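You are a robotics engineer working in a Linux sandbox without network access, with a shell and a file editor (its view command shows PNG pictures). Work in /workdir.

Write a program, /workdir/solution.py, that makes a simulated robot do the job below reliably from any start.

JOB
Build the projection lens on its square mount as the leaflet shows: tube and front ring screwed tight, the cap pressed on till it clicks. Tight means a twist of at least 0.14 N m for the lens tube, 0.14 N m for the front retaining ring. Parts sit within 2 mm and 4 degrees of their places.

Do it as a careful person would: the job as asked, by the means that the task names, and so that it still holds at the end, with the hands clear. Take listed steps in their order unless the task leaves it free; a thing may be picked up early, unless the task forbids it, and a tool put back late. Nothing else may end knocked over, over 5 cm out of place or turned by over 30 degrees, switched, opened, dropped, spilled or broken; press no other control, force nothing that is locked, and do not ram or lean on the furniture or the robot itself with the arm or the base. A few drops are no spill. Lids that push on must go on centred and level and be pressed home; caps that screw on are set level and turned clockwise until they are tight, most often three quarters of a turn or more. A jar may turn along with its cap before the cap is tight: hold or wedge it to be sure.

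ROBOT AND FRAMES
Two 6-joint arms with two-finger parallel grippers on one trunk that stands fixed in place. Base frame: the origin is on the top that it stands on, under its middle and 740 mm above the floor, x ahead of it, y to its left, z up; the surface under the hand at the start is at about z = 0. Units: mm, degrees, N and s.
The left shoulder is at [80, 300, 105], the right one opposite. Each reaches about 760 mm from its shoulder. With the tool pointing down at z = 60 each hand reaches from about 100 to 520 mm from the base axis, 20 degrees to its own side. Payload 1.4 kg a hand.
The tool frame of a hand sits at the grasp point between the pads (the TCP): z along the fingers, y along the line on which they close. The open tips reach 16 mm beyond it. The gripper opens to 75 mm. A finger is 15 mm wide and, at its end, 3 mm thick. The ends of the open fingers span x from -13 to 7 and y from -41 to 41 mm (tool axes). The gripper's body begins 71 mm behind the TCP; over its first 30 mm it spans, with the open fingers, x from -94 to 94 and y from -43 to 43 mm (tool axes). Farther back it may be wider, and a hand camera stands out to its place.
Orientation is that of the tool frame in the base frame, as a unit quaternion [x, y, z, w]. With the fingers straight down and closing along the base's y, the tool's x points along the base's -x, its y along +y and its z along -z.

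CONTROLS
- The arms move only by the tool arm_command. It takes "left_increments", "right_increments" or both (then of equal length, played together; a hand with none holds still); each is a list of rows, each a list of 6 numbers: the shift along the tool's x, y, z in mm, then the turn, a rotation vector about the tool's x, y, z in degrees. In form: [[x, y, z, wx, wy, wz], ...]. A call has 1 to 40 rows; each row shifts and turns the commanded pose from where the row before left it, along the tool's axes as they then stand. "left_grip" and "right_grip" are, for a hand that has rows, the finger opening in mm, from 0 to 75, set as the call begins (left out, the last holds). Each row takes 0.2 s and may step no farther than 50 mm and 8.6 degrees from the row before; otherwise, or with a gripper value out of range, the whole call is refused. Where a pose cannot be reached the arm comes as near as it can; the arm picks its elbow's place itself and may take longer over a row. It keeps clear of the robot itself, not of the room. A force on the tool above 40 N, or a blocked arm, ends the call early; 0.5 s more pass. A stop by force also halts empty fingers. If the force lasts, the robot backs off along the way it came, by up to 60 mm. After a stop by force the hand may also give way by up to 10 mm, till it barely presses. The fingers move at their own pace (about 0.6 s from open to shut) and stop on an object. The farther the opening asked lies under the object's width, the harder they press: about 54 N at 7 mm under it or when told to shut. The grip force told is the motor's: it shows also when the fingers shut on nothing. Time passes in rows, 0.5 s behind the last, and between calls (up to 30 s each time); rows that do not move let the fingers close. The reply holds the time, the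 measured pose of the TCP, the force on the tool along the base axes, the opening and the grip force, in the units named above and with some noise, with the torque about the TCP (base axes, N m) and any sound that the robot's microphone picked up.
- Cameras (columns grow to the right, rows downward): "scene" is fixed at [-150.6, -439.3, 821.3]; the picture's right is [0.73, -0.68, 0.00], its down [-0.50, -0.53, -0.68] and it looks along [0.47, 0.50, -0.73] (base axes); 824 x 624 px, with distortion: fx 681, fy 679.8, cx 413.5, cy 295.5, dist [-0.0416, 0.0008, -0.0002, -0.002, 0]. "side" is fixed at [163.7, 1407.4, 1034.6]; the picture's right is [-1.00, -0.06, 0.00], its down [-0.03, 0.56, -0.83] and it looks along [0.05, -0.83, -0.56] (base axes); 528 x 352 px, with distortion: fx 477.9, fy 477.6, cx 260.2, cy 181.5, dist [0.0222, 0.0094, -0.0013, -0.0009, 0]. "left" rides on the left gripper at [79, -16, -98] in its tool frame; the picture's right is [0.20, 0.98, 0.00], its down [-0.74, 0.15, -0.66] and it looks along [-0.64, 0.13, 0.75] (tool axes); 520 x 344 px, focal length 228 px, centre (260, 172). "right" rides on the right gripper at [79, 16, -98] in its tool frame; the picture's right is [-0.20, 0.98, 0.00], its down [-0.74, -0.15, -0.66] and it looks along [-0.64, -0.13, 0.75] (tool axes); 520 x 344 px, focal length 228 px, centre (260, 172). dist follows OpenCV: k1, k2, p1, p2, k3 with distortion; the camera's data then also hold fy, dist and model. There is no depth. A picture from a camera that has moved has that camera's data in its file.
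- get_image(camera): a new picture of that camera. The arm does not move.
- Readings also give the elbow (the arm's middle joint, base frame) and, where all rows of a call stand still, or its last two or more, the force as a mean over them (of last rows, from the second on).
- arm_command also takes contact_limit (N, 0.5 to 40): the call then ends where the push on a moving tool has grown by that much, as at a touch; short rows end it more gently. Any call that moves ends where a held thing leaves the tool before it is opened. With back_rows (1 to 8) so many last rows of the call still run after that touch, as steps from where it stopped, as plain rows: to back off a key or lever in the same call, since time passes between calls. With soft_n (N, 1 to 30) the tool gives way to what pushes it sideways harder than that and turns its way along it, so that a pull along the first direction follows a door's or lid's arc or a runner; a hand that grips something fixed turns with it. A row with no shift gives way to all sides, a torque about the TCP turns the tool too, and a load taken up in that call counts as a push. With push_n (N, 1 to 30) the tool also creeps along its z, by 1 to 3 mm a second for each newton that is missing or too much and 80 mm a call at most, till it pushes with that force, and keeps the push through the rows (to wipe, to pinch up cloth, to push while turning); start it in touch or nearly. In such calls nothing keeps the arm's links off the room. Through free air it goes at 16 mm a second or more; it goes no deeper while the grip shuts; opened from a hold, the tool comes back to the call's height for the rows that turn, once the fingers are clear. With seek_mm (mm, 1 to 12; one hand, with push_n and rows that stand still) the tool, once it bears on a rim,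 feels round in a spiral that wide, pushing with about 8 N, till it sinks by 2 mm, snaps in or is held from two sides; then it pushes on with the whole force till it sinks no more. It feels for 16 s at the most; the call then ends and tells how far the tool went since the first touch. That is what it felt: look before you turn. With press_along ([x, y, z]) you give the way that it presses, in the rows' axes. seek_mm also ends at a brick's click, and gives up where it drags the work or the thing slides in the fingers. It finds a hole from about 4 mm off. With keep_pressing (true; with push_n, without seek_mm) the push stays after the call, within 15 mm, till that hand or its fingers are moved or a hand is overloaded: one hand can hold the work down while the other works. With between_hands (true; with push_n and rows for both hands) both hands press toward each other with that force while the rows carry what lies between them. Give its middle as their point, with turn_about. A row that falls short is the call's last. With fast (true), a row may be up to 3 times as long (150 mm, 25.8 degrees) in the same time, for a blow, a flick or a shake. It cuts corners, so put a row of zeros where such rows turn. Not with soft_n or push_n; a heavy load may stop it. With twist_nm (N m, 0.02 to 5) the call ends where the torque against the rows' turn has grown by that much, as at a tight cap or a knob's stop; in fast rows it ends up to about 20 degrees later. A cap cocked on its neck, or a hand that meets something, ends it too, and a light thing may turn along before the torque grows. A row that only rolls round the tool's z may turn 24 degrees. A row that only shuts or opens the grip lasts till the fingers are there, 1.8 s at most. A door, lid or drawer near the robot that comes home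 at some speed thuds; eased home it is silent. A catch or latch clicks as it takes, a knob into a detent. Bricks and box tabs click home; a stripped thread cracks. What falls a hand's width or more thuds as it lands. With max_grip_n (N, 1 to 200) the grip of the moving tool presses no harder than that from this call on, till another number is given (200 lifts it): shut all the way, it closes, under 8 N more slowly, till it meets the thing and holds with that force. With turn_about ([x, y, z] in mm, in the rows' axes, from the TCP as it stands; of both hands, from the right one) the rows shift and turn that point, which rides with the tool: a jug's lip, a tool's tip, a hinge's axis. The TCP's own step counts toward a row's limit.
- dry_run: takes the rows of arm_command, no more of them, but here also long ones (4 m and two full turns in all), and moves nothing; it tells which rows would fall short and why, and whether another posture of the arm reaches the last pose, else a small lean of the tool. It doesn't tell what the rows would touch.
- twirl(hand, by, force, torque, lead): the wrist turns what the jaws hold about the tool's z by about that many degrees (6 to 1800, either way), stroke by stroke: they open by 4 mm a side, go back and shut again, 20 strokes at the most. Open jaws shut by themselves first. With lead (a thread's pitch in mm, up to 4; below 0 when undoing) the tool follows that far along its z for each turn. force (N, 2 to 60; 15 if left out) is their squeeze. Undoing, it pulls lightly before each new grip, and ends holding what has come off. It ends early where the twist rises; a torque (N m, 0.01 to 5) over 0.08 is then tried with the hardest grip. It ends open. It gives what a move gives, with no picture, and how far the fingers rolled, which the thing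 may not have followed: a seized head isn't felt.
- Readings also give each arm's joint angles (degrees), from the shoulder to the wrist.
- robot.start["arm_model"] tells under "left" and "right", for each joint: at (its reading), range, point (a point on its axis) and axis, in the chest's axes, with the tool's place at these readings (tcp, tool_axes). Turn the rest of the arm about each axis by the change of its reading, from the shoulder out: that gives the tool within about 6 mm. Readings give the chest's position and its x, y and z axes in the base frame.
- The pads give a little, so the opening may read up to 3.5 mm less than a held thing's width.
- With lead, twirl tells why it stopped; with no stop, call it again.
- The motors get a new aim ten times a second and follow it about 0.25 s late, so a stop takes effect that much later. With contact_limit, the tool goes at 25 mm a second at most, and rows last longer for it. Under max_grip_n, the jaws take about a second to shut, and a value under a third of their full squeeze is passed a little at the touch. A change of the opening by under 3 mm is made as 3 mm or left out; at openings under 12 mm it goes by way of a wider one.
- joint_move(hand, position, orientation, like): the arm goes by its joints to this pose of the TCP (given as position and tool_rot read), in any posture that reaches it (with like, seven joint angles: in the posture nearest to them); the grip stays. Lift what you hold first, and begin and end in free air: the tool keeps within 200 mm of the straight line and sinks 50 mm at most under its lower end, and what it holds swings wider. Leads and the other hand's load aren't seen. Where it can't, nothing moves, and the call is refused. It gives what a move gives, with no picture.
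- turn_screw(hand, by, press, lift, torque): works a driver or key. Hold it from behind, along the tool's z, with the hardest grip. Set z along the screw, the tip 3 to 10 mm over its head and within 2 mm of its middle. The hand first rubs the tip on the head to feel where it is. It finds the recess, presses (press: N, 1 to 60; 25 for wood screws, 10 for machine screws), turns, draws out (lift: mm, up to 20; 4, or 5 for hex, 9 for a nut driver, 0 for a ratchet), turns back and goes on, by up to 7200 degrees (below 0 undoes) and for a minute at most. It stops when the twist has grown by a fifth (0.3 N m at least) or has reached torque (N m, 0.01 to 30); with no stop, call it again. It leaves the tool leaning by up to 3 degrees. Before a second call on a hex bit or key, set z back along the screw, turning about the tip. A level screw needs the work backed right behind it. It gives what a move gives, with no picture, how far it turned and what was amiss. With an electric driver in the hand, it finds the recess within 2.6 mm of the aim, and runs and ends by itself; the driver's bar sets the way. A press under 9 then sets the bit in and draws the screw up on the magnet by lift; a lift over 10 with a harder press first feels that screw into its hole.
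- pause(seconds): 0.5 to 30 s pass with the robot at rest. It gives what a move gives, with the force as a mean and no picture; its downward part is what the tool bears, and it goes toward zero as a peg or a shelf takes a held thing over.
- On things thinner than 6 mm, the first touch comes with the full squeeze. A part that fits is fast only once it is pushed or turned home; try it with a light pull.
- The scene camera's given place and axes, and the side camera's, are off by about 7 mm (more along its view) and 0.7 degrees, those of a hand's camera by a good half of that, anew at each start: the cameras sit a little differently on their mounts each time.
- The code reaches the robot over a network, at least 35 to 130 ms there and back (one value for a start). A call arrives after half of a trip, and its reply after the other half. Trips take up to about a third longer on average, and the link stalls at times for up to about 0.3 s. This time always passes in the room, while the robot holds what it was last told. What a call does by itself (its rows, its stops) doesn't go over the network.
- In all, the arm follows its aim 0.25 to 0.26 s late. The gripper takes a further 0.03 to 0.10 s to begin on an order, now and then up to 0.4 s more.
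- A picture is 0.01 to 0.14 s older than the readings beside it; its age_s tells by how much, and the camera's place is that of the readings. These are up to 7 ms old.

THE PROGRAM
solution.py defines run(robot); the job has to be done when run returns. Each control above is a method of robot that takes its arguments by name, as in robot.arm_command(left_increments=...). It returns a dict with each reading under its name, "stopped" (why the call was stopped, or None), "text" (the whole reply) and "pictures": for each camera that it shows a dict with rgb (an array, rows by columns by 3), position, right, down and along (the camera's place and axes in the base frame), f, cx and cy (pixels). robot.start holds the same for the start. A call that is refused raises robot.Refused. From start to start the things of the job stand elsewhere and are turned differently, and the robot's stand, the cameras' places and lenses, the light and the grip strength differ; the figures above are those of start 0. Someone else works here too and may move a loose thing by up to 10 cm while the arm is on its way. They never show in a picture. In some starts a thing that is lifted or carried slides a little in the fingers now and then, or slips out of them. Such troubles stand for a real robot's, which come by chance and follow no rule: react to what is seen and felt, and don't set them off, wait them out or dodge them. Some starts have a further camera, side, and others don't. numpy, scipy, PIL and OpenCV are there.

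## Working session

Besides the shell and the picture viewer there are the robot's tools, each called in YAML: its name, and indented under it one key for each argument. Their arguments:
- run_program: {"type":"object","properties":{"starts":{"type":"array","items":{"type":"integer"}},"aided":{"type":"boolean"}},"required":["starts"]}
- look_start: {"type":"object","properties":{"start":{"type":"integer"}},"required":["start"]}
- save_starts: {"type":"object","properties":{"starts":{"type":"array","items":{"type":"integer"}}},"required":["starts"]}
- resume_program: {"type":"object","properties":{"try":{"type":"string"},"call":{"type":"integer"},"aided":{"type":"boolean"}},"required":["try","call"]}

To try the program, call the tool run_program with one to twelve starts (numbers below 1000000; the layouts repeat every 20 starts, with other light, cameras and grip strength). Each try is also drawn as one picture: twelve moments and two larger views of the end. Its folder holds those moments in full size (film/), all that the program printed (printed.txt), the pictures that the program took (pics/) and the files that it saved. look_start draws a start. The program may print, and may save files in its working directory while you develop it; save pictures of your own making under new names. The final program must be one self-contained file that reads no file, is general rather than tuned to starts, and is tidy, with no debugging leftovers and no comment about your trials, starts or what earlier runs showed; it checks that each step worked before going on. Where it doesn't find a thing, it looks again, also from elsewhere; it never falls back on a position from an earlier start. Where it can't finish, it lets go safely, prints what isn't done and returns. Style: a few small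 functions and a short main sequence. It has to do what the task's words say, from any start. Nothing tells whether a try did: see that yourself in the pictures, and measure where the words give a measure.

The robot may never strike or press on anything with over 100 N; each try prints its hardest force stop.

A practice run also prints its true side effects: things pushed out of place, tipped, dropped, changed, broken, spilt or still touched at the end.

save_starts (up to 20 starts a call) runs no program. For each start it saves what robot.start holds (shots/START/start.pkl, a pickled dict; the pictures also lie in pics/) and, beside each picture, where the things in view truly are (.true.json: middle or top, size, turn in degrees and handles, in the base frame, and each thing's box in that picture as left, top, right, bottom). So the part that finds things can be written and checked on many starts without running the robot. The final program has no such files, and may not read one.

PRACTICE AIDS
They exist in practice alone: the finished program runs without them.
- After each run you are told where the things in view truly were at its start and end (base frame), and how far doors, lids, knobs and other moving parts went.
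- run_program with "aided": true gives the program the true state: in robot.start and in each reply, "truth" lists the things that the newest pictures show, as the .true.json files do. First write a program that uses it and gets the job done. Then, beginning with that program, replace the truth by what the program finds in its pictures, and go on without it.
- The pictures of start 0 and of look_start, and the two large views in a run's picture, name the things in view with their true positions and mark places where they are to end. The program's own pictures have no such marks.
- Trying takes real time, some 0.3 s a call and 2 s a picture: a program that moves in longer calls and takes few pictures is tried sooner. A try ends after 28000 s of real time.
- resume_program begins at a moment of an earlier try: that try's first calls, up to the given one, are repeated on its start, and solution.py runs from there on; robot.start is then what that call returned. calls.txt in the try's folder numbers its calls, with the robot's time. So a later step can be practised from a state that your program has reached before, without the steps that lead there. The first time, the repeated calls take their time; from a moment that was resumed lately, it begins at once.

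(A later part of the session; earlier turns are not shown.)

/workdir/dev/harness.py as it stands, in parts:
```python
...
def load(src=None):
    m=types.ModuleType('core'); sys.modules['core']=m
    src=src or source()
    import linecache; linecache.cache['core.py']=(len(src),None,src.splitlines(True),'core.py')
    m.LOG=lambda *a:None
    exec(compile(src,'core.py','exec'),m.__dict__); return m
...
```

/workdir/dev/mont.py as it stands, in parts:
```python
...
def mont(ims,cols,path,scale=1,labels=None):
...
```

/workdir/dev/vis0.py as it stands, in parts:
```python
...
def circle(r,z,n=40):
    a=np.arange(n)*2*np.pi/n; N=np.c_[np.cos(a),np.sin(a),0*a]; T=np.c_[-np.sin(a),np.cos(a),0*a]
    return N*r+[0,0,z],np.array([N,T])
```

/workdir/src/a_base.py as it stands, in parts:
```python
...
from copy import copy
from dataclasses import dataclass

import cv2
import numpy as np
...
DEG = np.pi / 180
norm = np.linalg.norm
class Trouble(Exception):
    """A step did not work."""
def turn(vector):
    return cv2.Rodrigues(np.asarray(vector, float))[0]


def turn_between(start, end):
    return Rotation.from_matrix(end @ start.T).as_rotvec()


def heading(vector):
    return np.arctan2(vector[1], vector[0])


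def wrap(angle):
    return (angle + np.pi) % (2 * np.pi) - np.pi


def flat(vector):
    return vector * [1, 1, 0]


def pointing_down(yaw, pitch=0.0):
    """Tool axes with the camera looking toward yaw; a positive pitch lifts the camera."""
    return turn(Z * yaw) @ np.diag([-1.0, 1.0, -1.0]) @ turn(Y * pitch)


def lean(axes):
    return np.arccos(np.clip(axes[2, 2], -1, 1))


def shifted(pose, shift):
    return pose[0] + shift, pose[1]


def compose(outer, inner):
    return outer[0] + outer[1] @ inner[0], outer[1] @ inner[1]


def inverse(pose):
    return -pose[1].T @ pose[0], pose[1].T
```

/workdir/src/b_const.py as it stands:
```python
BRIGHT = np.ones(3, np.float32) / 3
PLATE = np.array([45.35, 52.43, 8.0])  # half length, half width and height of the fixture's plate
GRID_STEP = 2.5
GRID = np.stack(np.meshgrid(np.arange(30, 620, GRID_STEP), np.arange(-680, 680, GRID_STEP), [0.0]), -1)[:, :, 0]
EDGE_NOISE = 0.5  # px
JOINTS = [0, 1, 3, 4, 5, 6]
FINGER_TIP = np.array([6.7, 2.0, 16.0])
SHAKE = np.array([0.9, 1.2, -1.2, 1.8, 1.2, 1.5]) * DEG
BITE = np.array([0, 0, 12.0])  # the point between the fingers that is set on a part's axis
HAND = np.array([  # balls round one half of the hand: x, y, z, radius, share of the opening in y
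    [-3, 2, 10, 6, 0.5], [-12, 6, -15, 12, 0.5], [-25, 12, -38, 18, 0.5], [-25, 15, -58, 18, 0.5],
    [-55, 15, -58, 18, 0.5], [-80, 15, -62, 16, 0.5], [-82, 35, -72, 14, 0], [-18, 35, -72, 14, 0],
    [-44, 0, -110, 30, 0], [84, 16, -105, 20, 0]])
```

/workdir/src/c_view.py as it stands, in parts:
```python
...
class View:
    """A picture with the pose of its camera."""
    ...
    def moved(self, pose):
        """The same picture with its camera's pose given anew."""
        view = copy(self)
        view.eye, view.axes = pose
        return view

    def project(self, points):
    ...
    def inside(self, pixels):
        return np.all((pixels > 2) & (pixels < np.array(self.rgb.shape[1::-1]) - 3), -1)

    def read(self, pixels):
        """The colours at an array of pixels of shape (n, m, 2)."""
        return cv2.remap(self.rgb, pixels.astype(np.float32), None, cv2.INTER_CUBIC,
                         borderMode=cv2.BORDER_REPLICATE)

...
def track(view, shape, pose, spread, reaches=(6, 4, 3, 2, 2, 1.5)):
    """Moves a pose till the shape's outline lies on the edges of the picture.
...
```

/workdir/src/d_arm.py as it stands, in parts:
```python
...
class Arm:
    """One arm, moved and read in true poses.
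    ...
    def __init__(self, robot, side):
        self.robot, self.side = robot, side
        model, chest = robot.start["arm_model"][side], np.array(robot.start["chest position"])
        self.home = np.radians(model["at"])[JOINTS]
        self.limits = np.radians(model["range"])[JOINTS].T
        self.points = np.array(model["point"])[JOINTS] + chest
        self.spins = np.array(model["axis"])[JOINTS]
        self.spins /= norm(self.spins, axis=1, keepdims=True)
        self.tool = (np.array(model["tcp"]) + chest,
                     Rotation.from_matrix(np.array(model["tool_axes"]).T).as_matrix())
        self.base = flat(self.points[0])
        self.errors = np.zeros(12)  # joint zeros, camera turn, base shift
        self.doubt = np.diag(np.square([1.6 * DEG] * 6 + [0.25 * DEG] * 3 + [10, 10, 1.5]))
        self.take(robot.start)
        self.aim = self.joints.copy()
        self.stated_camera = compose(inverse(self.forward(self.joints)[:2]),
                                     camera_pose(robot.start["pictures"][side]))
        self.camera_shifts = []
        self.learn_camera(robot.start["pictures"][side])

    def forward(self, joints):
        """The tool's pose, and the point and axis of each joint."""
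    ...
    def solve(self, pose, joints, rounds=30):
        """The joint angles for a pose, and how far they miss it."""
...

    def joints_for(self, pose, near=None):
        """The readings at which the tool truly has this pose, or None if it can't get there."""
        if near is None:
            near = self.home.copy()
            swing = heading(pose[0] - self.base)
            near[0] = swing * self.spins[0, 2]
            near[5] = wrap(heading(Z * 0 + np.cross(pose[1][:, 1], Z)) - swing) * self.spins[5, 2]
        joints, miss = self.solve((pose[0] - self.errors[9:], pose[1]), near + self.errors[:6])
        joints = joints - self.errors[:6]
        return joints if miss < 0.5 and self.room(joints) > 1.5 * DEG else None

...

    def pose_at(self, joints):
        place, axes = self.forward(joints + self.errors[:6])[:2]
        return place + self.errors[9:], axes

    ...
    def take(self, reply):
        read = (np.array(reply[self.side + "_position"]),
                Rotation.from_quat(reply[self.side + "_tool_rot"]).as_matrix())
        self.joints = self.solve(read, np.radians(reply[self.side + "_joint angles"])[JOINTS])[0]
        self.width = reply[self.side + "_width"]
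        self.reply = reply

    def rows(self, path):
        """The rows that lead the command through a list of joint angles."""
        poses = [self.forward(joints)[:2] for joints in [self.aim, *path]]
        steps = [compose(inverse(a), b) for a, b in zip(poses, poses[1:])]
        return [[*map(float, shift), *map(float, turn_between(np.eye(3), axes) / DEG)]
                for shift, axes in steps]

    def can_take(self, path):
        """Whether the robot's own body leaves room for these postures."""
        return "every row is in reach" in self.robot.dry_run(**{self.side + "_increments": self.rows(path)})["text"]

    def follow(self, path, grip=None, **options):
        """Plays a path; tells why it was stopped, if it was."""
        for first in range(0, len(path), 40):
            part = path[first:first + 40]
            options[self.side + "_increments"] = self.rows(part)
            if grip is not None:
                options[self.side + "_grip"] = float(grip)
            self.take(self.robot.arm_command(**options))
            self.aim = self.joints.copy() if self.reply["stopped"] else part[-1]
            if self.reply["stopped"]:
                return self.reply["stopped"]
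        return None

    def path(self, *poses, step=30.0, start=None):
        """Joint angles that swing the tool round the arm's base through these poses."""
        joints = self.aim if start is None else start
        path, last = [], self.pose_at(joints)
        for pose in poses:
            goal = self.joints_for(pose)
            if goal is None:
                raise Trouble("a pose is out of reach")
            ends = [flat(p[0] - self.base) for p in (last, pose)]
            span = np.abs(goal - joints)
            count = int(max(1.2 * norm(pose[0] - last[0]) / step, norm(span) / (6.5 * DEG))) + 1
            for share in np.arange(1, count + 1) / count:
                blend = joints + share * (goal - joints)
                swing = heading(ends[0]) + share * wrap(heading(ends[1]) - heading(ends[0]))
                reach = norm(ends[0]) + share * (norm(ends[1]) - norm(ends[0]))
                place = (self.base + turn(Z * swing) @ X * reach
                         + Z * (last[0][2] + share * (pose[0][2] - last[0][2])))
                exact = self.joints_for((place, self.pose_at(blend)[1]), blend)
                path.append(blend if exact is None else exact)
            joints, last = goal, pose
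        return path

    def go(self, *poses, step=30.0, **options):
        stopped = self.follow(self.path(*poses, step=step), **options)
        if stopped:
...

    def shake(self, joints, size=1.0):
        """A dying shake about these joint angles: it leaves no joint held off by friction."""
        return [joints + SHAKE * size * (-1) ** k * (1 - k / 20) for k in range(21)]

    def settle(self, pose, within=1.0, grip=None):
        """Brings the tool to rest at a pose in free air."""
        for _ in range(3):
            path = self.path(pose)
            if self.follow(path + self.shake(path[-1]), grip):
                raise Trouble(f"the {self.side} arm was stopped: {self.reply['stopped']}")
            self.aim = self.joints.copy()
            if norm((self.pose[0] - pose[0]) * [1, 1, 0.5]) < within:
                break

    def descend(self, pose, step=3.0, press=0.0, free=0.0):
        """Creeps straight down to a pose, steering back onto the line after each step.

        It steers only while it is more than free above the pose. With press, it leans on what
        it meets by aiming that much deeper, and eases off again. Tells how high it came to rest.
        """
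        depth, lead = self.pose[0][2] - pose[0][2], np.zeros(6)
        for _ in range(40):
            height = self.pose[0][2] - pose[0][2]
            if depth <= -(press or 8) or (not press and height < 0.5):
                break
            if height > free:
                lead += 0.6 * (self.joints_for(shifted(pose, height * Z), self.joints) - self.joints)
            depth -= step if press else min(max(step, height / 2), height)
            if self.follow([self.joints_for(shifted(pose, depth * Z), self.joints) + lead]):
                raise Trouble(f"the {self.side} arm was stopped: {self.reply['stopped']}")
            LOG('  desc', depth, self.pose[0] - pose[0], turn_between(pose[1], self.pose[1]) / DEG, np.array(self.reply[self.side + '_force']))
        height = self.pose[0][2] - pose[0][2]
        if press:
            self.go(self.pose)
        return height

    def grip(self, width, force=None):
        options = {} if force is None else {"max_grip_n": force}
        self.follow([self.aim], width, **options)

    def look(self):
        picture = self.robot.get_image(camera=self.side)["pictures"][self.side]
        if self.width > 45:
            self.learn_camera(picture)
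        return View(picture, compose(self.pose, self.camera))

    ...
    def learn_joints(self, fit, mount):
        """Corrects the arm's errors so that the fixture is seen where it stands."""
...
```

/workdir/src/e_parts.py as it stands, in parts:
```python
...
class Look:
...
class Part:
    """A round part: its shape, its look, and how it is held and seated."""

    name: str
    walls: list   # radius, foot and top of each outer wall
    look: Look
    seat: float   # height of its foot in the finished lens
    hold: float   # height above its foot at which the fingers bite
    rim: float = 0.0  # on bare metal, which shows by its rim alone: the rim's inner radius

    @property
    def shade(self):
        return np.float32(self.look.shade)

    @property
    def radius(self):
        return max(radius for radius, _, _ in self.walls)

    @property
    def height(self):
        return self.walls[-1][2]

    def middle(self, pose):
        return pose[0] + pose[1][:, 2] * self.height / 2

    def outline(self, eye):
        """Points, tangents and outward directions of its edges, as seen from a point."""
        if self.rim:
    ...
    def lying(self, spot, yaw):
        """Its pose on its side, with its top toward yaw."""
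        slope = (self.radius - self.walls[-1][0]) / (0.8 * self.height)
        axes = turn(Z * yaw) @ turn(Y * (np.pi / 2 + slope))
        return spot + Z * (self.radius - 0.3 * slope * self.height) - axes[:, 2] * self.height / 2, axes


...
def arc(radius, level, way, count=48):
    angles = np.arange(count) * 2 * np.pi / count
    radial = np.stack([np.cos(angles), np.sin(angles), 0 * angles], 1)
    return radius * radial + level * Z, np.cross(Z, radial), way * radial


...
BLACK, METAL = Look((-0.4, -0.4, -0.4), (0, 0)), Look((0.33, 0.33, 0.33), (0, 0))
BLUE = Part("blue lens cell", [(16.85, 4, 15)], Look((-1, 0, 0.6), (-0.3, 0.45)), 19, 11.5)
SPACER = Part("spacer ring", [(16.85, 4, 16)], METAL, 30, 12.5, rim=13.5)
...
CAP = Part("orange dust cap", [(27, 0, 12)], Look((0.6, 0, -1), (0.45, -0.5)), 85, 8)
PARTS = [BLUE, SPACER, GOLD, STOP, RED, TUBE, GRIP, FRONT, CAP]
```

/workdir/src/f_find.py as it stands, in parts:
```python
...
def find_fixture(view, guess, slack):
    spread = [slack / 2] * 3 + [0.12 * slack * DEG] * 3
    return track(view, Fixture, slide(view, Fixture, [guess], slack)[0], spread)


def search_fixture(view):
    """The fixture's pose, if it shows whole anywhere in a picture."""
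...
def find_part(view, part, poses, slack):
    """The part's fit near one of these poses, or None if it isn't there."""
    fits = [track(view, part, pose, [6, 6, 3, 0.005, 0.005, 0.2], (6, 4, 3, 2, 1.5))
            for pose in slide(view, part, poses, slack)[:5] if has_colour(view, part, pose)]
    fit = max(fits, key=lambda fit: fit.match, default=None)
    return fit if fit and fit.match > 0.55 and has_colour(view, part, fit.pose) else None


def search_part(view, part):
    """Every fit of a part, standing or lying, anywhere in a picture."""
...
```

View /tmp/m.png

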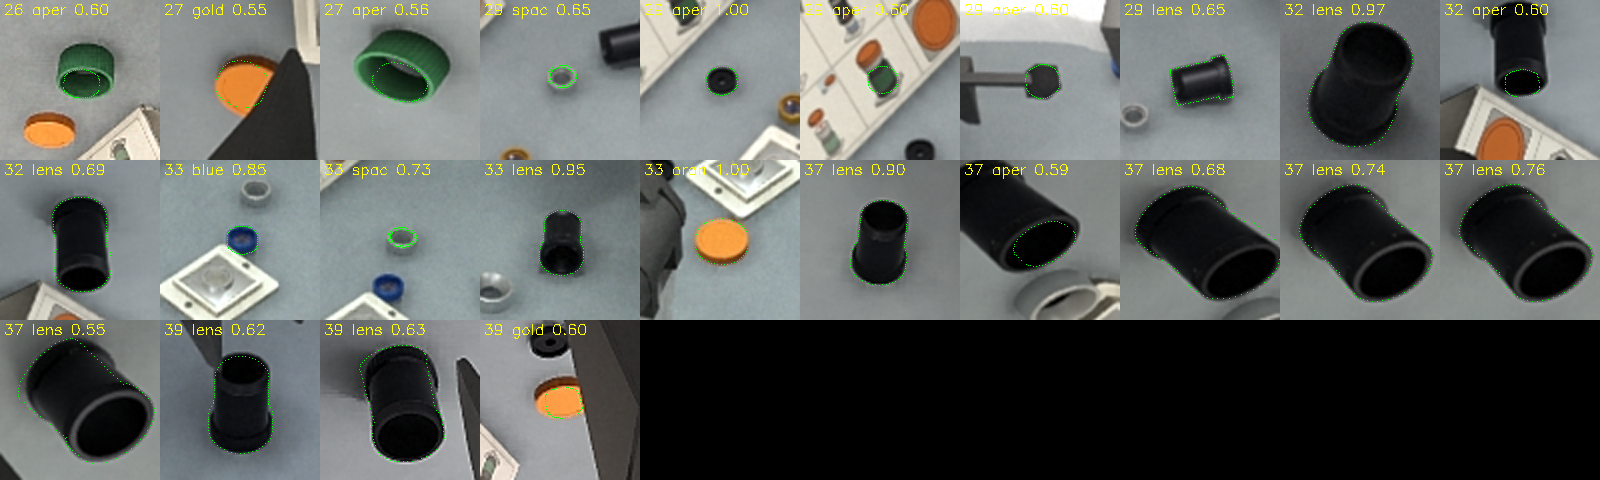

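```bash
cd /workdir; python3 - <<'E'
p='src/d_arm.py'; s=open(p).read()
def rep(a,b):
    global s
    assert a in s,a
    s=s.replace(a,b)
rep("[10, 10, 1.5]))","[15, 15, 1.5]))")
rep("        self.take(robot.start)\n","        self.load = None  # the part in the hand and its pose in the tool frame\n        self.take(robot.start)\n")
old=s[s.index("    def joints_for("):s.index("    def pose_at(")]
rep(old,'''    def nearest(self, pose, near):
        """The readings at which the tool truly comes nearest to a pose, and whether it gets there."""
        joints, miss = self.solve((pose[0] - self.errors[9:], pose[1]), near + self.errors[:6])
        joints = joints - self.errors[:6]
        allowed = np.clip(joints, self.limits[0] + 1.5 * DEG, self.limits[1] - 1.5 * DEG)
        return allowed, miss < 0.5 and np.array_equal(allowed, joints)

    def joints_for(self, pose):
        """The readings at which the tool truly has this pose, or None if it can't get there."""
        near, swing = self.home.copy(), self.swing(pose[0])
        near[0] = swing * self.spins[0, 2]
        near[5] = wrap(heading(np.cross(pose[1][:, 1], Z)) - swing) * self.spins[5, 2]
        joints, reached = self.nearest(pose, near)
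        return joints if reached else None

    def swing(self, point):
        return heading(point - self.base)

''')
old=s[s.index("    def rows("):s.index("    def can_take(")]
rep(old,'''    def rows(self, path):
        """The rows that lead the command through a list of joint angles."""
        poses = [self.forward(joints)[:2] for joints in [self.aim, *path]]
        steps = [compose(inverse(a), b) for a, b in zip(poses, poses[1:])]
        return [[*map(float, shift), *map(float, turn_between(np.eye(3), axes) / DEG)]
                for shift, axes in steps]

    def in_short_steps(self, path):
        counts = [int(max(norm(row[:3]) / 45, norm(row[3:]) / 8)) + 1 for row in self.rows(path)]
        return [joints for start, end, count in zip([self.aim, *path], path, counts)
                for joints in np.linspace(start, end, count + 1)[1:]]

''')
old=s[s.index("    def follow("):s.index("    def shake(")]
rep(old,'''    def follow(self, path, grip=None, **options):
        """Plays a path, till its end or till the twist asked for is reached."""
        path = self.in_short_steps(path)
        if grip is not None:
            options[self.side + "_grip"] = float(grip)
        for first in range(0, len(path), 40):
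            piece = path[first:first + 40]
            self.take(self.robot.arm_command(**{self.side + "_increments": self.rows(piece)}, **options))
            stopped = self.reply["stopped"]
            self.aim = self.joints.copy() if stopped else piece[-1]
            if stopped and "torque grew" in stopped:
                return
            if stopped:
                raise Trouble(stopped)

    def path(self, *poses, step=30.0, start=None):
        """Joint angles that lead the tool straight through these poses, but round the arm's base."""
        joints, path = self.aim if start is None else start, []
        for pose in poses:
            last, goal = self.pose_at(joints), self.joints_for(pose)
            if goal is None:
                raise Trouble("a pose is out of reach")
            least = min(220, *(norm(flat(end[0] - self.base)) for end in (last, pose)))
            count = int(max(norm(pose[0] - last[0]) / step, norm(goal - joints) / (7 * DEG))) + 1
            for share in np.arange(1, count + 1) / count:
                place = last[0] + share * (pose[0] - last[0])
                place += flat(place - self.base) * max(0, least / norm(flat(place - self.base)) - 1)
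                blend = joints + share * (goal - joints)
                near, axes = self.pose_at(blend)
                path.append(self.nearest((place, turn(Z * (self.swing(place) - self.swing(near))) @ axes), blend)[0])
            joints = goal
        return path

    def go(self, *poses, step=30.0, **options):
        self.follow(self.path(*poses, step=step), **options)

''')
rep('''            if self.follow(path + self.shake(path[-1]), grip):
                raise Trouble(f"the {self.side} arm was stopped: {self.reply['stopped']}")
''','''            self.follow(path + self.shake(path[-1]), grip)
''')
rep("(self.joints_for(shifted(pose, height * Z), self.joints) - self.joints)","(self.nearest(shifted(pose, height * Z), self.joints)[0] - self.joints)")
rep('''            if self.follow([self.joints_for(shifted(pose, depth * Z), self.joints) + lead]):
                raise Trouble(f"the {self.side} arm was stopped: {self.reply['stopped']}")
''','''            self.follow([self.nearest(shifted(pose, depth * Z), self.joints)[0] + lead])
''')
rep('''            self.go(self.pose)
        return height
''','''            self.ease()
        return height

    def ease(self):
        """Takes the strain off whatever the tool leans on."""
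        self.follow([self.joints.copy()])
''')
open(p,'w').write(s)

p='src/e_parts.py'; s=open(p).read()
old=s[s.index("    seat: float"):s.index("    @property\n    def shade")]
rep(old,'''    hold: float   # height above its foot at which the fingers bite
    rest: float   # height of its foot where it is let go on the lens
    home: float   # height of its foot in the finished lens
    rim: float = 0.0   # on bare metal, which shows by its rim alone: the rim's inner radius
    wall: float = 0.0  # on rubber, which is taken by its wall: the wall's thickness

''')
rep('''    def middle(self, pose):''','''    @property
    def thickness(self):
        """How thick it is between the fingers."""
        return self.wall or 2 * self.walls[-1][0]

    @property
    def opening(self):
        return min(self.thickness + (16 if self.wall else 22), 75)

    def middle(self, pose):''')
old=s[s.index('BLUE = Part('):s.index("PARTS = [")]
rep(old,'''BLUE = Part("blue lens cell", [(16.85, 4, 15)], Look((-1, 0, 0.6), (-0.3, 0.45)), 11.5, 19, 19)
SPACER = Part("spacer ring", [(16.85, 4, 16)], METAL, 12.5, 30, 30, rim=13.5)
GOLD = Part("gold lens cell", [(16.85, 4, 17)], Look((0.6, 0, -1), (0.25, -0.6)), 13.5, 42, 42)
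STOP = Part("aperture stop", [(16.7, 4, 13)], BLACK, 9.5, 55, 55)
RED = Part("red lens cell", [(16.85, 4, 14)], Look((0.6, -1, 0), (0.95, 0)), 10.5, 64, 64)
TUBE = Part("lens tube", [(24.5, 0, 13.3), (21.1, 13.3, 63)], BLACK, 28, 19.5, 15.5)
GRIP = Part("ribbed grip ring", [(25.4, 0, 26)], Look((-1, 0.6, 0), (-0.35, -0.25)), 20, 66.5, 29, wall=4.5)
FRONT = Part("front retaining ring", [(23.9, 0, 20)], METAL, 10, 76, 72, rim=21)
CAP = Part("orange dust cap", [(27, 0, 12)], Look((0.6, 0, -1), (0.45, -0.5)), 8, 86, 85)
''')
open(p,'w').write(s)
E
cat > src/g_bench.py <<'E'
# ---------------------------------------------------------------- the bench

class Bench:
    """What is known of the table: the fixture, the lens built so far and the loose parts."""

    def __init__(self, robot):
        self.robot = robot
        self.arms = [Arm(robot, side) for side in ("left", "right")]
        self.mount = None
        self.loose = list(PARTS)
        self.seen = {}  # the fit of each loose part that has been found
        self.top = np.array([0, 0, 23.0])  # the middle of the lens's top, in the fixture's frame

    @property
    def builder(self):
        return self.nearest_arms(self.mount[0])[0]

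    def nearest_arms(self, point):
        return sorted(self.arms, key=lambda arm: norm(point - arm.base))

    def notice(self, view):
        """Notes where a picture shows the loose parts."""
        for part in self.loose:
            least = max(0.68, self.seen[part].match - 0.15 if part in self.seen else 0)
            fits = [fit for fit in search_part(view, part)
                    if fit.match > least and norm(flat(part.middle(fit.pose)) - self.mount[0]) > 45]
            if fits:
                self.seen[part] = max(fits, key=lambda fit: fit.match)

    def obstacles(self, but):
        """Upright blocks with round corners: x, y, half length, half width, radius, top."""
        x, y = self.mount[0][:2]
        blocks = [[0, 0, 0, 0, 65, 120], [x, y, *PLATE[:2], 0, PLATE[2]], [x, y, 34, 34, 0, 14]]
        if but not in self.seen or self.seen[but].pose[0][2] < 12 or is_lying(self.seen[but].pose):
            blocks.append([x, y, 0, 0, 26, self.top[2]])
        for part, fit in self.seen.items():
            place, axes = fit.pose
            for level in (0.2, 0.8) if part is not but else ():
                top = 2 * part.radius if is_lying(fit.pose) else max(place[2], 0) + part.height
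                blocks.append([*(place + axes[:, 2] * level * part.height)[:2], 0, 0, part.radius, top])
        return np.array(blocks)

    def gaps(self, points, but=None):
        """How far each point is from the nearest thing on the table."""
        blocks = self.obstacles(but)
        across = norm(np.maximum(np.abs(points[:, None, :2] - blocks[:, :2]) - blocks[:, 2:4], 0), axis=2)
        return np.hypot(np.maximum(across - blocks[:, 4], 0),
                        np.maximum(points[:, None, 2] - blocks[:, 5], 0)).min(1)

    def clearance(self, pose, width, but=None):
        """How far the hand keeps from the table and from everything but the part it is after."""
        points, radii = hand_balls(pose, width)
        above = np.where(radii > 12, points[:, 2], points[:, 2] + 14)
        return (np.minimum(self.gaps(points, but), above) - radii).min()

    def intrusion(self, pose, width):
        """How far the hand reaches into the space behind the fixture, where the leaflet stands."""
        points, radii = hand_balls(pose, width)
        return max(0, (points[:, 0] + radii - 0.3 * points[:, 2]).max() - self.mount[0][0] - 130)


def hand_balls(pose, width):
    half = HAND[:, :3] + width * HAND[:, 4:] * Y
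    return pose[0] + np.vstack([half, half * [1, -1, 1]]) @ pose[1].T, np.tile(HAND[:, 3], 2)


def is_lying(pose):
    return lean(pose[1]) > 45 * DEG


# ---------------------------------------------------------------- getting about

def raised(arm, pose, level):
    """The pose at another height, tipped outward as little as the wrist needs."""
    outward = turn(Z * arm.swing(pose[0])) @ X
    for tip in np.arange(0, 60, 3) * DEG:
        tipped = flat(pose[0]) + level * Z, turn(np.cross(outward, Z) * tip) @ pose[1]
        if arm.joints_for(tipped) is not None:
            return tipped
    raise Trouble("a place is out of reach")


def headroom(bench, arm, pose):
    """How far the hand and what it holds keep from everything."""
    room = bench.clearance(pose, arm.width)
    if arm.load:
        part, held = arm.load
        place, axes = compose(pose, held)
        rims = place + np.vstack([arc(part.radius, level, 1, 12)[0] for level in (0, part.height)]) @ axes.T
        room = min(room, bench.gaps(rims).min(), rims[:, 2].min() - 12)
    return room


def travel(bench, arm, goal, grip=None):
    """Up, across and down to a pose, no higher than is safe."""
    here = arm.pose_at(arm.aim)
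    for level in range(55 if arm.load else 100, 175, 12):
        ends = [raised(arm, pose, max(level, pose[0][2])) for pose in (here, goal)]
        across = arm.path(ends[1], step=15, start=arm.joints_for(ends[0]))
        if min(headroom(bench, arm, arm.pose_at(joints)) for joints in across) > 20:
            break
    LOG('  travel', arm.side, level, goal[0])
    arm.go(*ends, goal, grip=grip)


def stand_by(arm, swing=-15, roll=0, reach=200):
    """Lifts the hand high over the table; swing and roll count toward the other arm."""
    inward = -np.sign(arm.base[1]) * DEG
    goal = arm.base + turn(Z * inward * swing) @ X * reach, pointing_down(inward * (swing + roll))
    goal, here = raised(arm, goal, 160), arm.pose_at(arm.aim)
    if norm(goal[0] - here[0]) > 5 or norm(turn_between(here[1], goal[1])) > 0.1:
        arm.go(raised(arm, here, max(here[0][2], 140)), goal)


def call_on(bench, arm):
    """Makes room for an arm."""
    for other in bench.arms:
        if other is not arm:
            stand_by(other)


# ---------------------------------------------------------------- looking

def tour(bench, arms):
    """Pictures of the whole table, from one place after another."""
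    for arm in arms:
        call_on(bench, arm)
        for swing, roll, reach in LOOKOUTS:
            stand_by(arm, swing, roll, reach)
            yield arm.look()


def locate_fixture(bench):
    for arm in bench.arms:
        stand_by(arm)
    scene = View(bench.robot.get_image(camera="scene")["pictures"]["scene"])
    for view in chain([scene], tour(bench, bench.arms)):
        bench.mount = search_fixture(view)
        if bench.mount:
            return
    raise Trouble("the fixture was not found")


def calibrate(bench, arm):
    """Looks at the fixture from several sides to learn the arm's errors."""
    call_on(bench, arm)
    swing, distance = arm.swing(bench.mount[0]), norm(bench.mount[0] - arm.base)
    place, slack = arm.base + turn(Z * swing) @ X * min(distance + 10, 400), 36
    for roll in np.array([0, 40, -40, 15]) * DEG / (1 if distance < 450 else 2):
        arm.go(raised(arm, (place, pointing_down(swing + roll)), 115))
        fit = find_fixture(arm.look(), bench.mount, slack)
        LOG('cal', arm.side, fit.match, fit.pose[0] - bench.mount[0])
        if fit.match > 0.6:
            arm.learn_joints(fit, bench.mount)
            slack = 10
    if slack > 10:
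        raise Trouble(f"the {arm.side} hand does not see the fixture")


def look_for(bench, parts, arms):
    """Looks round till these parts are found."""
    views = tour(bench, arms)
    while any(part not in bench.seen for part in parts) and (view := next(views, None)):
        bench.notice(view)


E
cat > src/h_moves.py <<'E'
# ---------------------------------------------------------------- planning

def grasps(arm, part, place, pitches):
    """Poses of the tool for taking a part, each with its cost."""
    axis = place[1][:, 2]
    point = place[0] + part.hold * axis
    if is_lying(place):
        turns = [(heading(axis) + end, spin) for end in (0, np.pi) for spin in (0, -0.3, 0.3)]
    else:
        turns = [(arm.swing(point) + roll * DEG, 0) for roll in range(-105, 106, 15)]
    for (yaw, spin), pitch, side in product(turns, pitches, (-1, 1) if part.wall else (0,)):
        axes = turn(axis * spin) @ pointing_down(yaw, pitch * DEG)
        bite = point + side * (part.radius - part.wall / 2) * axes[:, 1]
        yield abs(pitch) / 3 + 20 * abs(spin), (bite - axes @ BITE, axes)


def workable(bench, arm, part, options):
    """Of pairs (cost, pose), the poses that the arm reaches with the hand clear, the best first."""
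    ranked = []
    for cost, pose in options:
        clear = bench.clearance(pose, part.opening, part)
        roll = abs(wrap(heading(np.cross(pose[1][:, 1], Z)) - arm.swing(pose[0]))) / DEG
        if clear > 1 and roll < 125:
            ranked.append((cost + roll / 20 - min(clear, 14) + bench.intrusion(pose, 75) / 2, pose))
    for _, pose in sorted(ranked, key=lambda pair: pair[0]):
        ends = [arm.joints_for(shifted(pose, up * Z)) for up in (hover(part) + 5, -8)]
        if ends[0] is not None and ends[1] is not None and arm.can_take(ends):
            yield pose


def hover(part):
    """How far over its grasp the hand stops to look at a part."""
    return part.height - part.hold + 28


def holding(held, foot, yaw):
    """The tool's pose that stands the held part upright on a point."""
    axis = held[1][:, 2]
    axes = pointing_down(yaw, np.arctan2(axis[0], -axis[2]))
    return foot - axes @ held[0], axes


def yaw_over_lens(bench, part, held):
    """The builder's yaw for bringing a part down on the lens, or None if it can't do so."""
    arm = bench.builder
    for yaw in arm.swing(bench.mount[0]) + np.array([0, 45, -45, 90, -90]) * DEG:
        if arm.joints_for(holding(held, bench.mount[0] + (bench.top[2] + 32) * Z, yaw)) is not None:
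            return yaw
    return None


def free_spots(bench, part, arms):
    """Open places on the table within easy reach of these arms, the best first."""
    spots = GRID[::10, ::10].reshape(-1, 3)
    room = bench.gaps(spots, part) - part.radius
    cost = (0.04 * norm(spots - bench.seen[part].pose[0], axis=1) - np.minimum(room, 50)
            + np.maximum(spots[:, 0] - bench.mount[0][0] - 60, 0) + 1000 * (room < 20)
            + np.maximum(np.abs(spots[:, 1] - bench.mount[0][1]) - 380, 0))
    for arm in arms:
        cost += 0.5 * np.maximum(np.abs(norm(spots - arm.base, axis=1) - 305) - 65, 0)
    return spots[np.argsort(cost)[:40:3]]


def set_downs(bench, arm, part, held, lying):
    """Poses of the tool for putting a held part where it is easier to take, the best first."""
    spots = free_spots(bench, part, [arm] if lying else [arm, bench.builder])
    rests = [(rank, part.lying(spot, yaw) if lying else (spot, turn(Z * yaw)))
             for rank, spot in enumerate(spots) for yaw in np.arange(0, 360, 20) * DEG]
    for pose in workable(bench, arm, part, [(rank, compose(rest, inverse(held))) for rank, rest in rests]):
        if not lying or next(workable(bench, arm, part, tipping_grasps(arm, part, compose(pose, held))), None):
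            yield pose


def tipping_grasps(arm, part, place):
    """Grasps that lean over a lying part's top so far that it can be stood up."""
    return [(cost, pose) for cost, pose in grasps(arm, part, place, (-50, -47, 41, 44))
            if pose[1][:, 2] @ place[1][:, 2] < 0]


def plans(bench, part):
    """Ways to bring a part on: the arm, its hold, and where it sets it down if not on the lens."""
    place = bench.seen[part].pose
    if not is_lying(place):
        for grasp in workable(bench, bench.builder, part, grasps(bench.builder, part, place, (0, -10, 10))):
            held = compose(inverse(grasp), place)
            if yaw_over_lens(bench, part, held) is not None:
                yield bench.builder, held, None
    for tipping, arm in product((True, False) if is_lying(place) else (False,), bench.nearest_arms(place[0])):
        options = tipping_grasps(arm, part, place) if tipping else grasps(arm, part, place, (0, -10, 10, -20, 20, -30))
        for grasp in workable(bench, arm, part, options):
            held = compose(inverse(grasp), place)
            for goal in set_downs(bench, arm, part, held, is_lying(place) and not tipping):
                yield arm, held, goal


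# ---------------------------------------------------------------- handling

def approach(bench, part):
    """Brings a hand over a part, wherever it now is, and tells the plan that it is there for."""
    for _ in range(6):
        look_for(bench, [part], bench.nearest_arms(bench.mount[0]))
        if part not in bench.seen:
            continue
        place, plan = bench.seen[part].pose, next(plans(bench, part), None)
        if plan is None:
            del bench.seen[part]
            continue
        arm, held, _ = plan
        over = shifted(compose(place, inverse(held)), hover(part) * Z)
        LOG('plan', part.name, arm.side, place[0], is_lying(place), 'roll', wrap(heading(np.cross(over[1][:, 1], Z)) - arm.swing(over[0])) / DEG, 'lean', 180 - lean(over[1]) / DEG, plan[2] and plan[2][0])
        call_on(bench, arm)
        travel(bench, arm, over, grip=75)
        arm.settle(over, 4)
        if is_still_there(bench, arm, part, held):
            return plan
    raise Trouble(f"the {part.name} was not found within reach")


def is_still_there(bench, arm, part, held):
    """Looks at a part from close by; tells whether it can be taken as planned."""
    view, place = arm.look(), bench.seen.pop(part).pose
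    KEEP('pick', part, arm, view, place)
    bench.notice(view)
    fit = find_part(view, part, [place], 15)
    if fit and (part not in bench.seen or fit.match > bench.seen[part].match - 0.02):
        bench.seen[part] = fit
    if part not in bench.seen:
        LOG('  gone', TRUE(part))
        return False
    now = bench.seen[part].pose
    LOG('  look', bench.seen[part].match, now[0] - place[0], turn_between(place[1], now[1]) / DEG, TRUE(part))
    grasp = compose(now, inverse(held))
    return (norm(now[0] - place[0]) < 20 and norm(turn_between(place[1], now[1])) < 12 * DEG
            and bench.clearance(grasp, part.opening, part) > 0 and arm.joints_for(grasp) is not None)


def pick(bench, arm, part, held):
    place = bench.seen.pop(part).pose
    grasp = compose(place, inverse(held))
    arm.settle(shifted(grasp, (hover(part) - 13) * Z), 2.5, grip=part.opening)
    arm.descend(grasp, step=5)
    arm.grip(0, 10 if part.wall else 20)
    LOG('  grip', arm.width, arm.pose[0] - grasp[0])
    if abs(arm.width - part.thickness) > 3.5:
        raise Trouble(f"the fingers did not close on the {part.name}")
    place = place[0] + grasp[1][:, 1] * (grasp[1][:, 1] @ (arm.pose[0] - grasp[0])), place[1]
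    arm.load = part, compose(inverse(arm.pose), place)
    arm.go(shifted(grasp, 28 * Z))


def look_at_load(arm):
    """Finds how the part sits in the fingers; gives the picture."""
    part, held = arm.load
    view = arm.look()
    KEEP('held', part, arm, view, held)
    fit = track(view.moved(arm.camera), part, held, [3, 0.4, 1.5, 0.005, 0.03, 0.001])
    LOG('  held', arm.width, fit.match, held[0], fit.pose[0] - held[0], turn_between(held[1], fit.pose[1]) / DEG, TRUE(part))
    arm.load = part, fit.pose
    return view


def let_go(arm, part, opening):
    """Opens the fingers and draws them straight up, clear of the part."""
    arm.grip(opening)
    arm.load = None
    arm.go(shifted(arm.pose, hover(part) * Z), step=10)


def put_down(bench, arm, goal):
    part, held = arm.load
    travel(bench, arm, shifted(goal, 14 * Z))
    arm.settle(shifted(goal, 14 * Z), 5)
    height = arm.descend(goal, step=4, press=7, free=6)
    bench.seen[part] = Fit(compose(goal, held), None, 0.0)
    let_go(arm, part, part.opening)
    LOG('  put', height, bench.seen[part].pose[0])


def fetch(bench, part):
    """Gets a part into the builder's hand, by way of other places on the table if need be."""
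    for _ in range(5):
        arm, held, goal = approach(bench, part)
        pick(bench, arm, part, held)
        if goal is None:
            return
        put_down(bench, arm, goal)
    raise Trouble(f"the {part.name} could not be brought within reach")


E
cat > src/i_build.py <<'E'
# ---------------------------------------------------------------- building

def sight_fixture(bench, view):
    fit = find_fixture(view, bench.mount, 9)
    if fit.match < 0.4:
        raise Trouble("the fixture does not show")
    return fit


def seat(bench, part):
    """Lowers the held part onto the lens and lets it go."""
    arm = bench.builder
    yaw = yaw_over_lens(bench, part, arm.load[1])
    if yaw is None:
        raise Trouble(f"the {part.name} sits badly in the fingers")
    over = holding(arm.load[1], bench.mount[0] + (bench.top[2] + 18) * Z, yaw)
    travel(bench, arm, over)
    arm.settle(over, 3)
    arm.learn_joints(sight_fixture(bench, look_at_load(arm)), bench.mount)
    arm.settle(holding(arm.load[1], bench.mount[0] + (bench.top[2] + 10) * Z, yaw), 1.5)
    fit = sight_fixture(bench, look_at_load(arm))
    LOG('  plate', fit.match, fit.pose[0] - bench.mount[0], 'seen', compose(inverse(fit.pose), compose(arm.pose, arm.load[1]))[0], 'yaw', (yaw - arm.swing(bench.mount[0])) / DEG)
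    goal = holding(arm.load[1], fit.pose[0] + fit.pose[1] @ (flat(bench.top) + part.rest * Z), yaw)
    height = arm.descend(goal, press=7, free=4.5)
    LOG('  height', height, arm.pose[0] - goal[0])
    KEEP('down', part, arm, arm.look(), goal)
    LOG('  down', TRUE(part))
    let_go(arm, part, part.thickness + 12)


def inspect(bench, part, level):
    """Checks that a part stands on the lens with its foot at this height."""
    arm = bench.builder
    arm.grip(75)
    view = arm.look()
    fixture = sight_fixture(bench, view).pose
    KEEP('after', part, arm, view, fixture)
    fit = track(view, part, compose(fixture, (flat(bench.top) + level * Z, np.eye(3))), [3, 3, 3, 0.03, 0.03, 0.001])
    foot, axes = compose(inverse(fixture), fit.pose)
    LOG('  after', part.name, fit.match, foot - level * Z, lean(axes) / DEG, TRUE(part))
    bench.top = np.array([0, 0, max(bench.top[2], level + part.height)])


def twist(arm):
    return arm.reply[arm.side + "_torque"][2]


def screw_tight(bench, part):
    """Turns a part clockwise, stroke by stroke, till the twist is well over what is asked."""
    arm, level = bench.builder, part.rest + part.height - (8 if part is TUBE else 10)
    swing, idle, turned = arm.swing(bench.mount[0]), [], 0

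    def at(roll, up=0):
        axes = pointing_down(swing + roll * DEG)
        return bench.mount[0] + (level - min(turned / 290, 4) + up) * Z - axes @ BITE, axes

    travel(bench, arm, at(90, 35), grip=70)
    for _ in range(12):
        arm.settle(at(90), 1.5)
        arm.grip(0, 38)
        if abs(arm.width - part.thickness) > 3.5:
            raise Trouble(f"the fingers did not close on the {part.name}")
        arm.follow([arm.nearest(at(roll, -2), arm.joints_for(at(roll, -2)))[0] for roll in range(85, -91, -5)], twist_nm=0.22)
        roll = wrap(heading(np.cross(arm.pose[1][:, 1], Z)) - swing) / DEG
        if arm.reply["stopped"]:
            for roll in np.arange(roll - 2, -95, -2):
                arm.go(at(roll, -1))
                LOG('   step', roll, twist(arm))
                if twist(arm) > np.median(idle or [0.1]) + 0.33:
                    break
        else:
            idle.append(twist(arm))
        tight = twist(arm) > np.median(idle or [0.1]) + 0.33
        turned += 90 - roll
        LOG('  stroke', turned, twist(arm), arm.width, arm.pose[0] - at(0)[0])
        arm.ease()
        arm.grip(70)
        KEEP('stroke', part, arm, arm.look(), None)
        LOG('   ', TRUE(part))
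        if tight:
            return arm.go(shifted(arm.pose, 35 * Z))
        arm.go(at(90))
    raise Trouble(f"the {part.name} does not get tight")


def press_home(bench, part):
    """Presses a part down with the finger tips till it clicks."""
    arm = bench.builder
    axes = pointing_down(arm.swing(bench.mount[0]) + np.pi / 2)
    touch = bench.mount[0] + (part.rest + part.height + FINGER_TIP[2]) * Z, axes
    travel(bench, arm, shifted(touch, 8 * Z), grip=20)
    arm.settle(shifted(touch, 8 * Z), 2)
    clicked = False
    for depth in range(0, 80, 4):
        arm.go(shifted(touch, -depth * Z))
        force = arm.reply[arm.side + "_force"][2]
        LOG('  press', depth, force, arm.pose[0] - touch[0])
        clicked = "snap" in arm.reply["text"]
        if clicked or force > 35:
            break
    arm.go(raised(arm, touch, touch[0][2] + 25))
    if not clicked:
        raise Trouble(f"the {part.name} did not click")


def recover(bench):
    """Sets down whatever a hand still holds, and takes the hands up."""
    for arm in bench.arms:
        if arm.load and abs(arm.width - arm.load[0].thickness) < 3.5:
            part, held = arm.load
            bench.seen[part] = Fit(compose(arm.pose, held), None, 0.0)
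            goal = next(set_downs(bench, arm, part, held, False), None)
            if goal:
                put_down(bench, arm, goal)
        arm.load = None
        arm.grip(75)
        stand_by(arm)


def add(bench, part):
    fetch(bench, part)
    seat(bench, part)
    inspect(bench, part, part.home if part.wall else part.rest)
    bench.loose.remove(part)


def insist(step, bench, *arguments):
    """Tries a step, and tries again after a trouble."""
    for tries_left in range(3, -1, -1):
        try:
            return step(bench, *arguments)
        except Trouble as trouble:
            LOG('TROUBLE', trouble)
            recover(bench)
            if not tries_left:
                raise


def run(robot):
    bench = Bench(robot)
    LOG('bench', bench)
    locate_fixture(bench)
    for arm in bench.nearest_arms(bench.mount[0])[::-1]:
        calibrate(bench, arm)
    look_for(bench, PARTS, bench.nearest_arms(bench.mount[0]))
    for part in PARTS:
        insist(add, bench, part)
        if part in (TUBE, FRONT):
            insist(screw_tight, bench, part)
            bench.top[2] = part.home + part.height
            inspect(bench, part, part.home)
    insist(press_home, bench, CAP)
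    inspect(bench, CAP, CAP.home)
    recover(bench)
E
python3 - <<'E'
p='/workdir/src/a_base.py'; s=open(p).read()
s=s.replace("from dataclasses import dataclass\n","from dataclasses import dataclass\nfrom itertools import chain, product\n")
open(p,'w').write(s)
p='/workdir/src/b_const.py'; s=open(p).read()
s=s.replace("HAND = np","LOOKOUTS = [(20, 80, 270), (45, 80, 270), (65, 80, 270), (0, 100, 260), (0, 40, 250), (0, -20, 250), (0, -100, 260), (25, -100, 270)]\nHAND = np")
open(p,'w').write(s)
E
cat > /tmp/cov.py <<'E'
import sys; sys.path.insert(0,'/workdir/dev')
from offl import *
class R: start=pickle.load(open('shots/0/start.pkl','rb'))
B=Bench(R)
pic=R.start['pictures']
def cover(A,swing,roll,reach):
    inward=-np.sign(A.base[1])*DEG
    g=raised(A,(A.base+turn(Z*inward*swing)@X*reach,pointing_down(inward*(swing+roll))),160)
    v=View(pic[A.side],compose(g,A.camera))
    br=View(pic[A.side]).rgb@BRIGHT; dark=(br<0.55*np.median(br[:100])).astype(np.uint8); dark[:110]=0; dark[270:]=1
    ok=np.ones(GRID.shape[:2],bool)
    for d in (X,-X,Y,-Y):
        u=v.project(GRID+10*Z+d*25); ui=np.clip(u,0,[519,343]).astype(int)
        ok&=v.inside(u)&(dark[ui[...,1],ui[...,0]]==0)
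    return ok&(norm(GRID-flat(v.eye),axis=-1)<1.7*v.eye[2])
ims=[]
for A in B.arms:
    tot=np.zeros(GRID.shape[:2])
    for l in LOOKOUTS:
        c=cover(A,*l); tot+=c
        if A.side=='right': ims.append(np.dstack([c*255,np.clip(tot*60,0,255),0*c]).astype(np.uint8))
    ims.append(np.dstack([tot==0,tot/4,tot*0]).clip(0,1).__mul__(255).astype(np.uint8))
for im in ims:
    for A in B.arms: cv2.circle(im,(int((A.base[0]-30)/2.5),int((A.base[1]+680)/2.5)),int(470/2.5),(255,255,255),1)
mont([i[::-1] for i in ims],5,'/tmp/m.png',1)
E
python3 /tmp/cov.py
```

```text
(no output)
```

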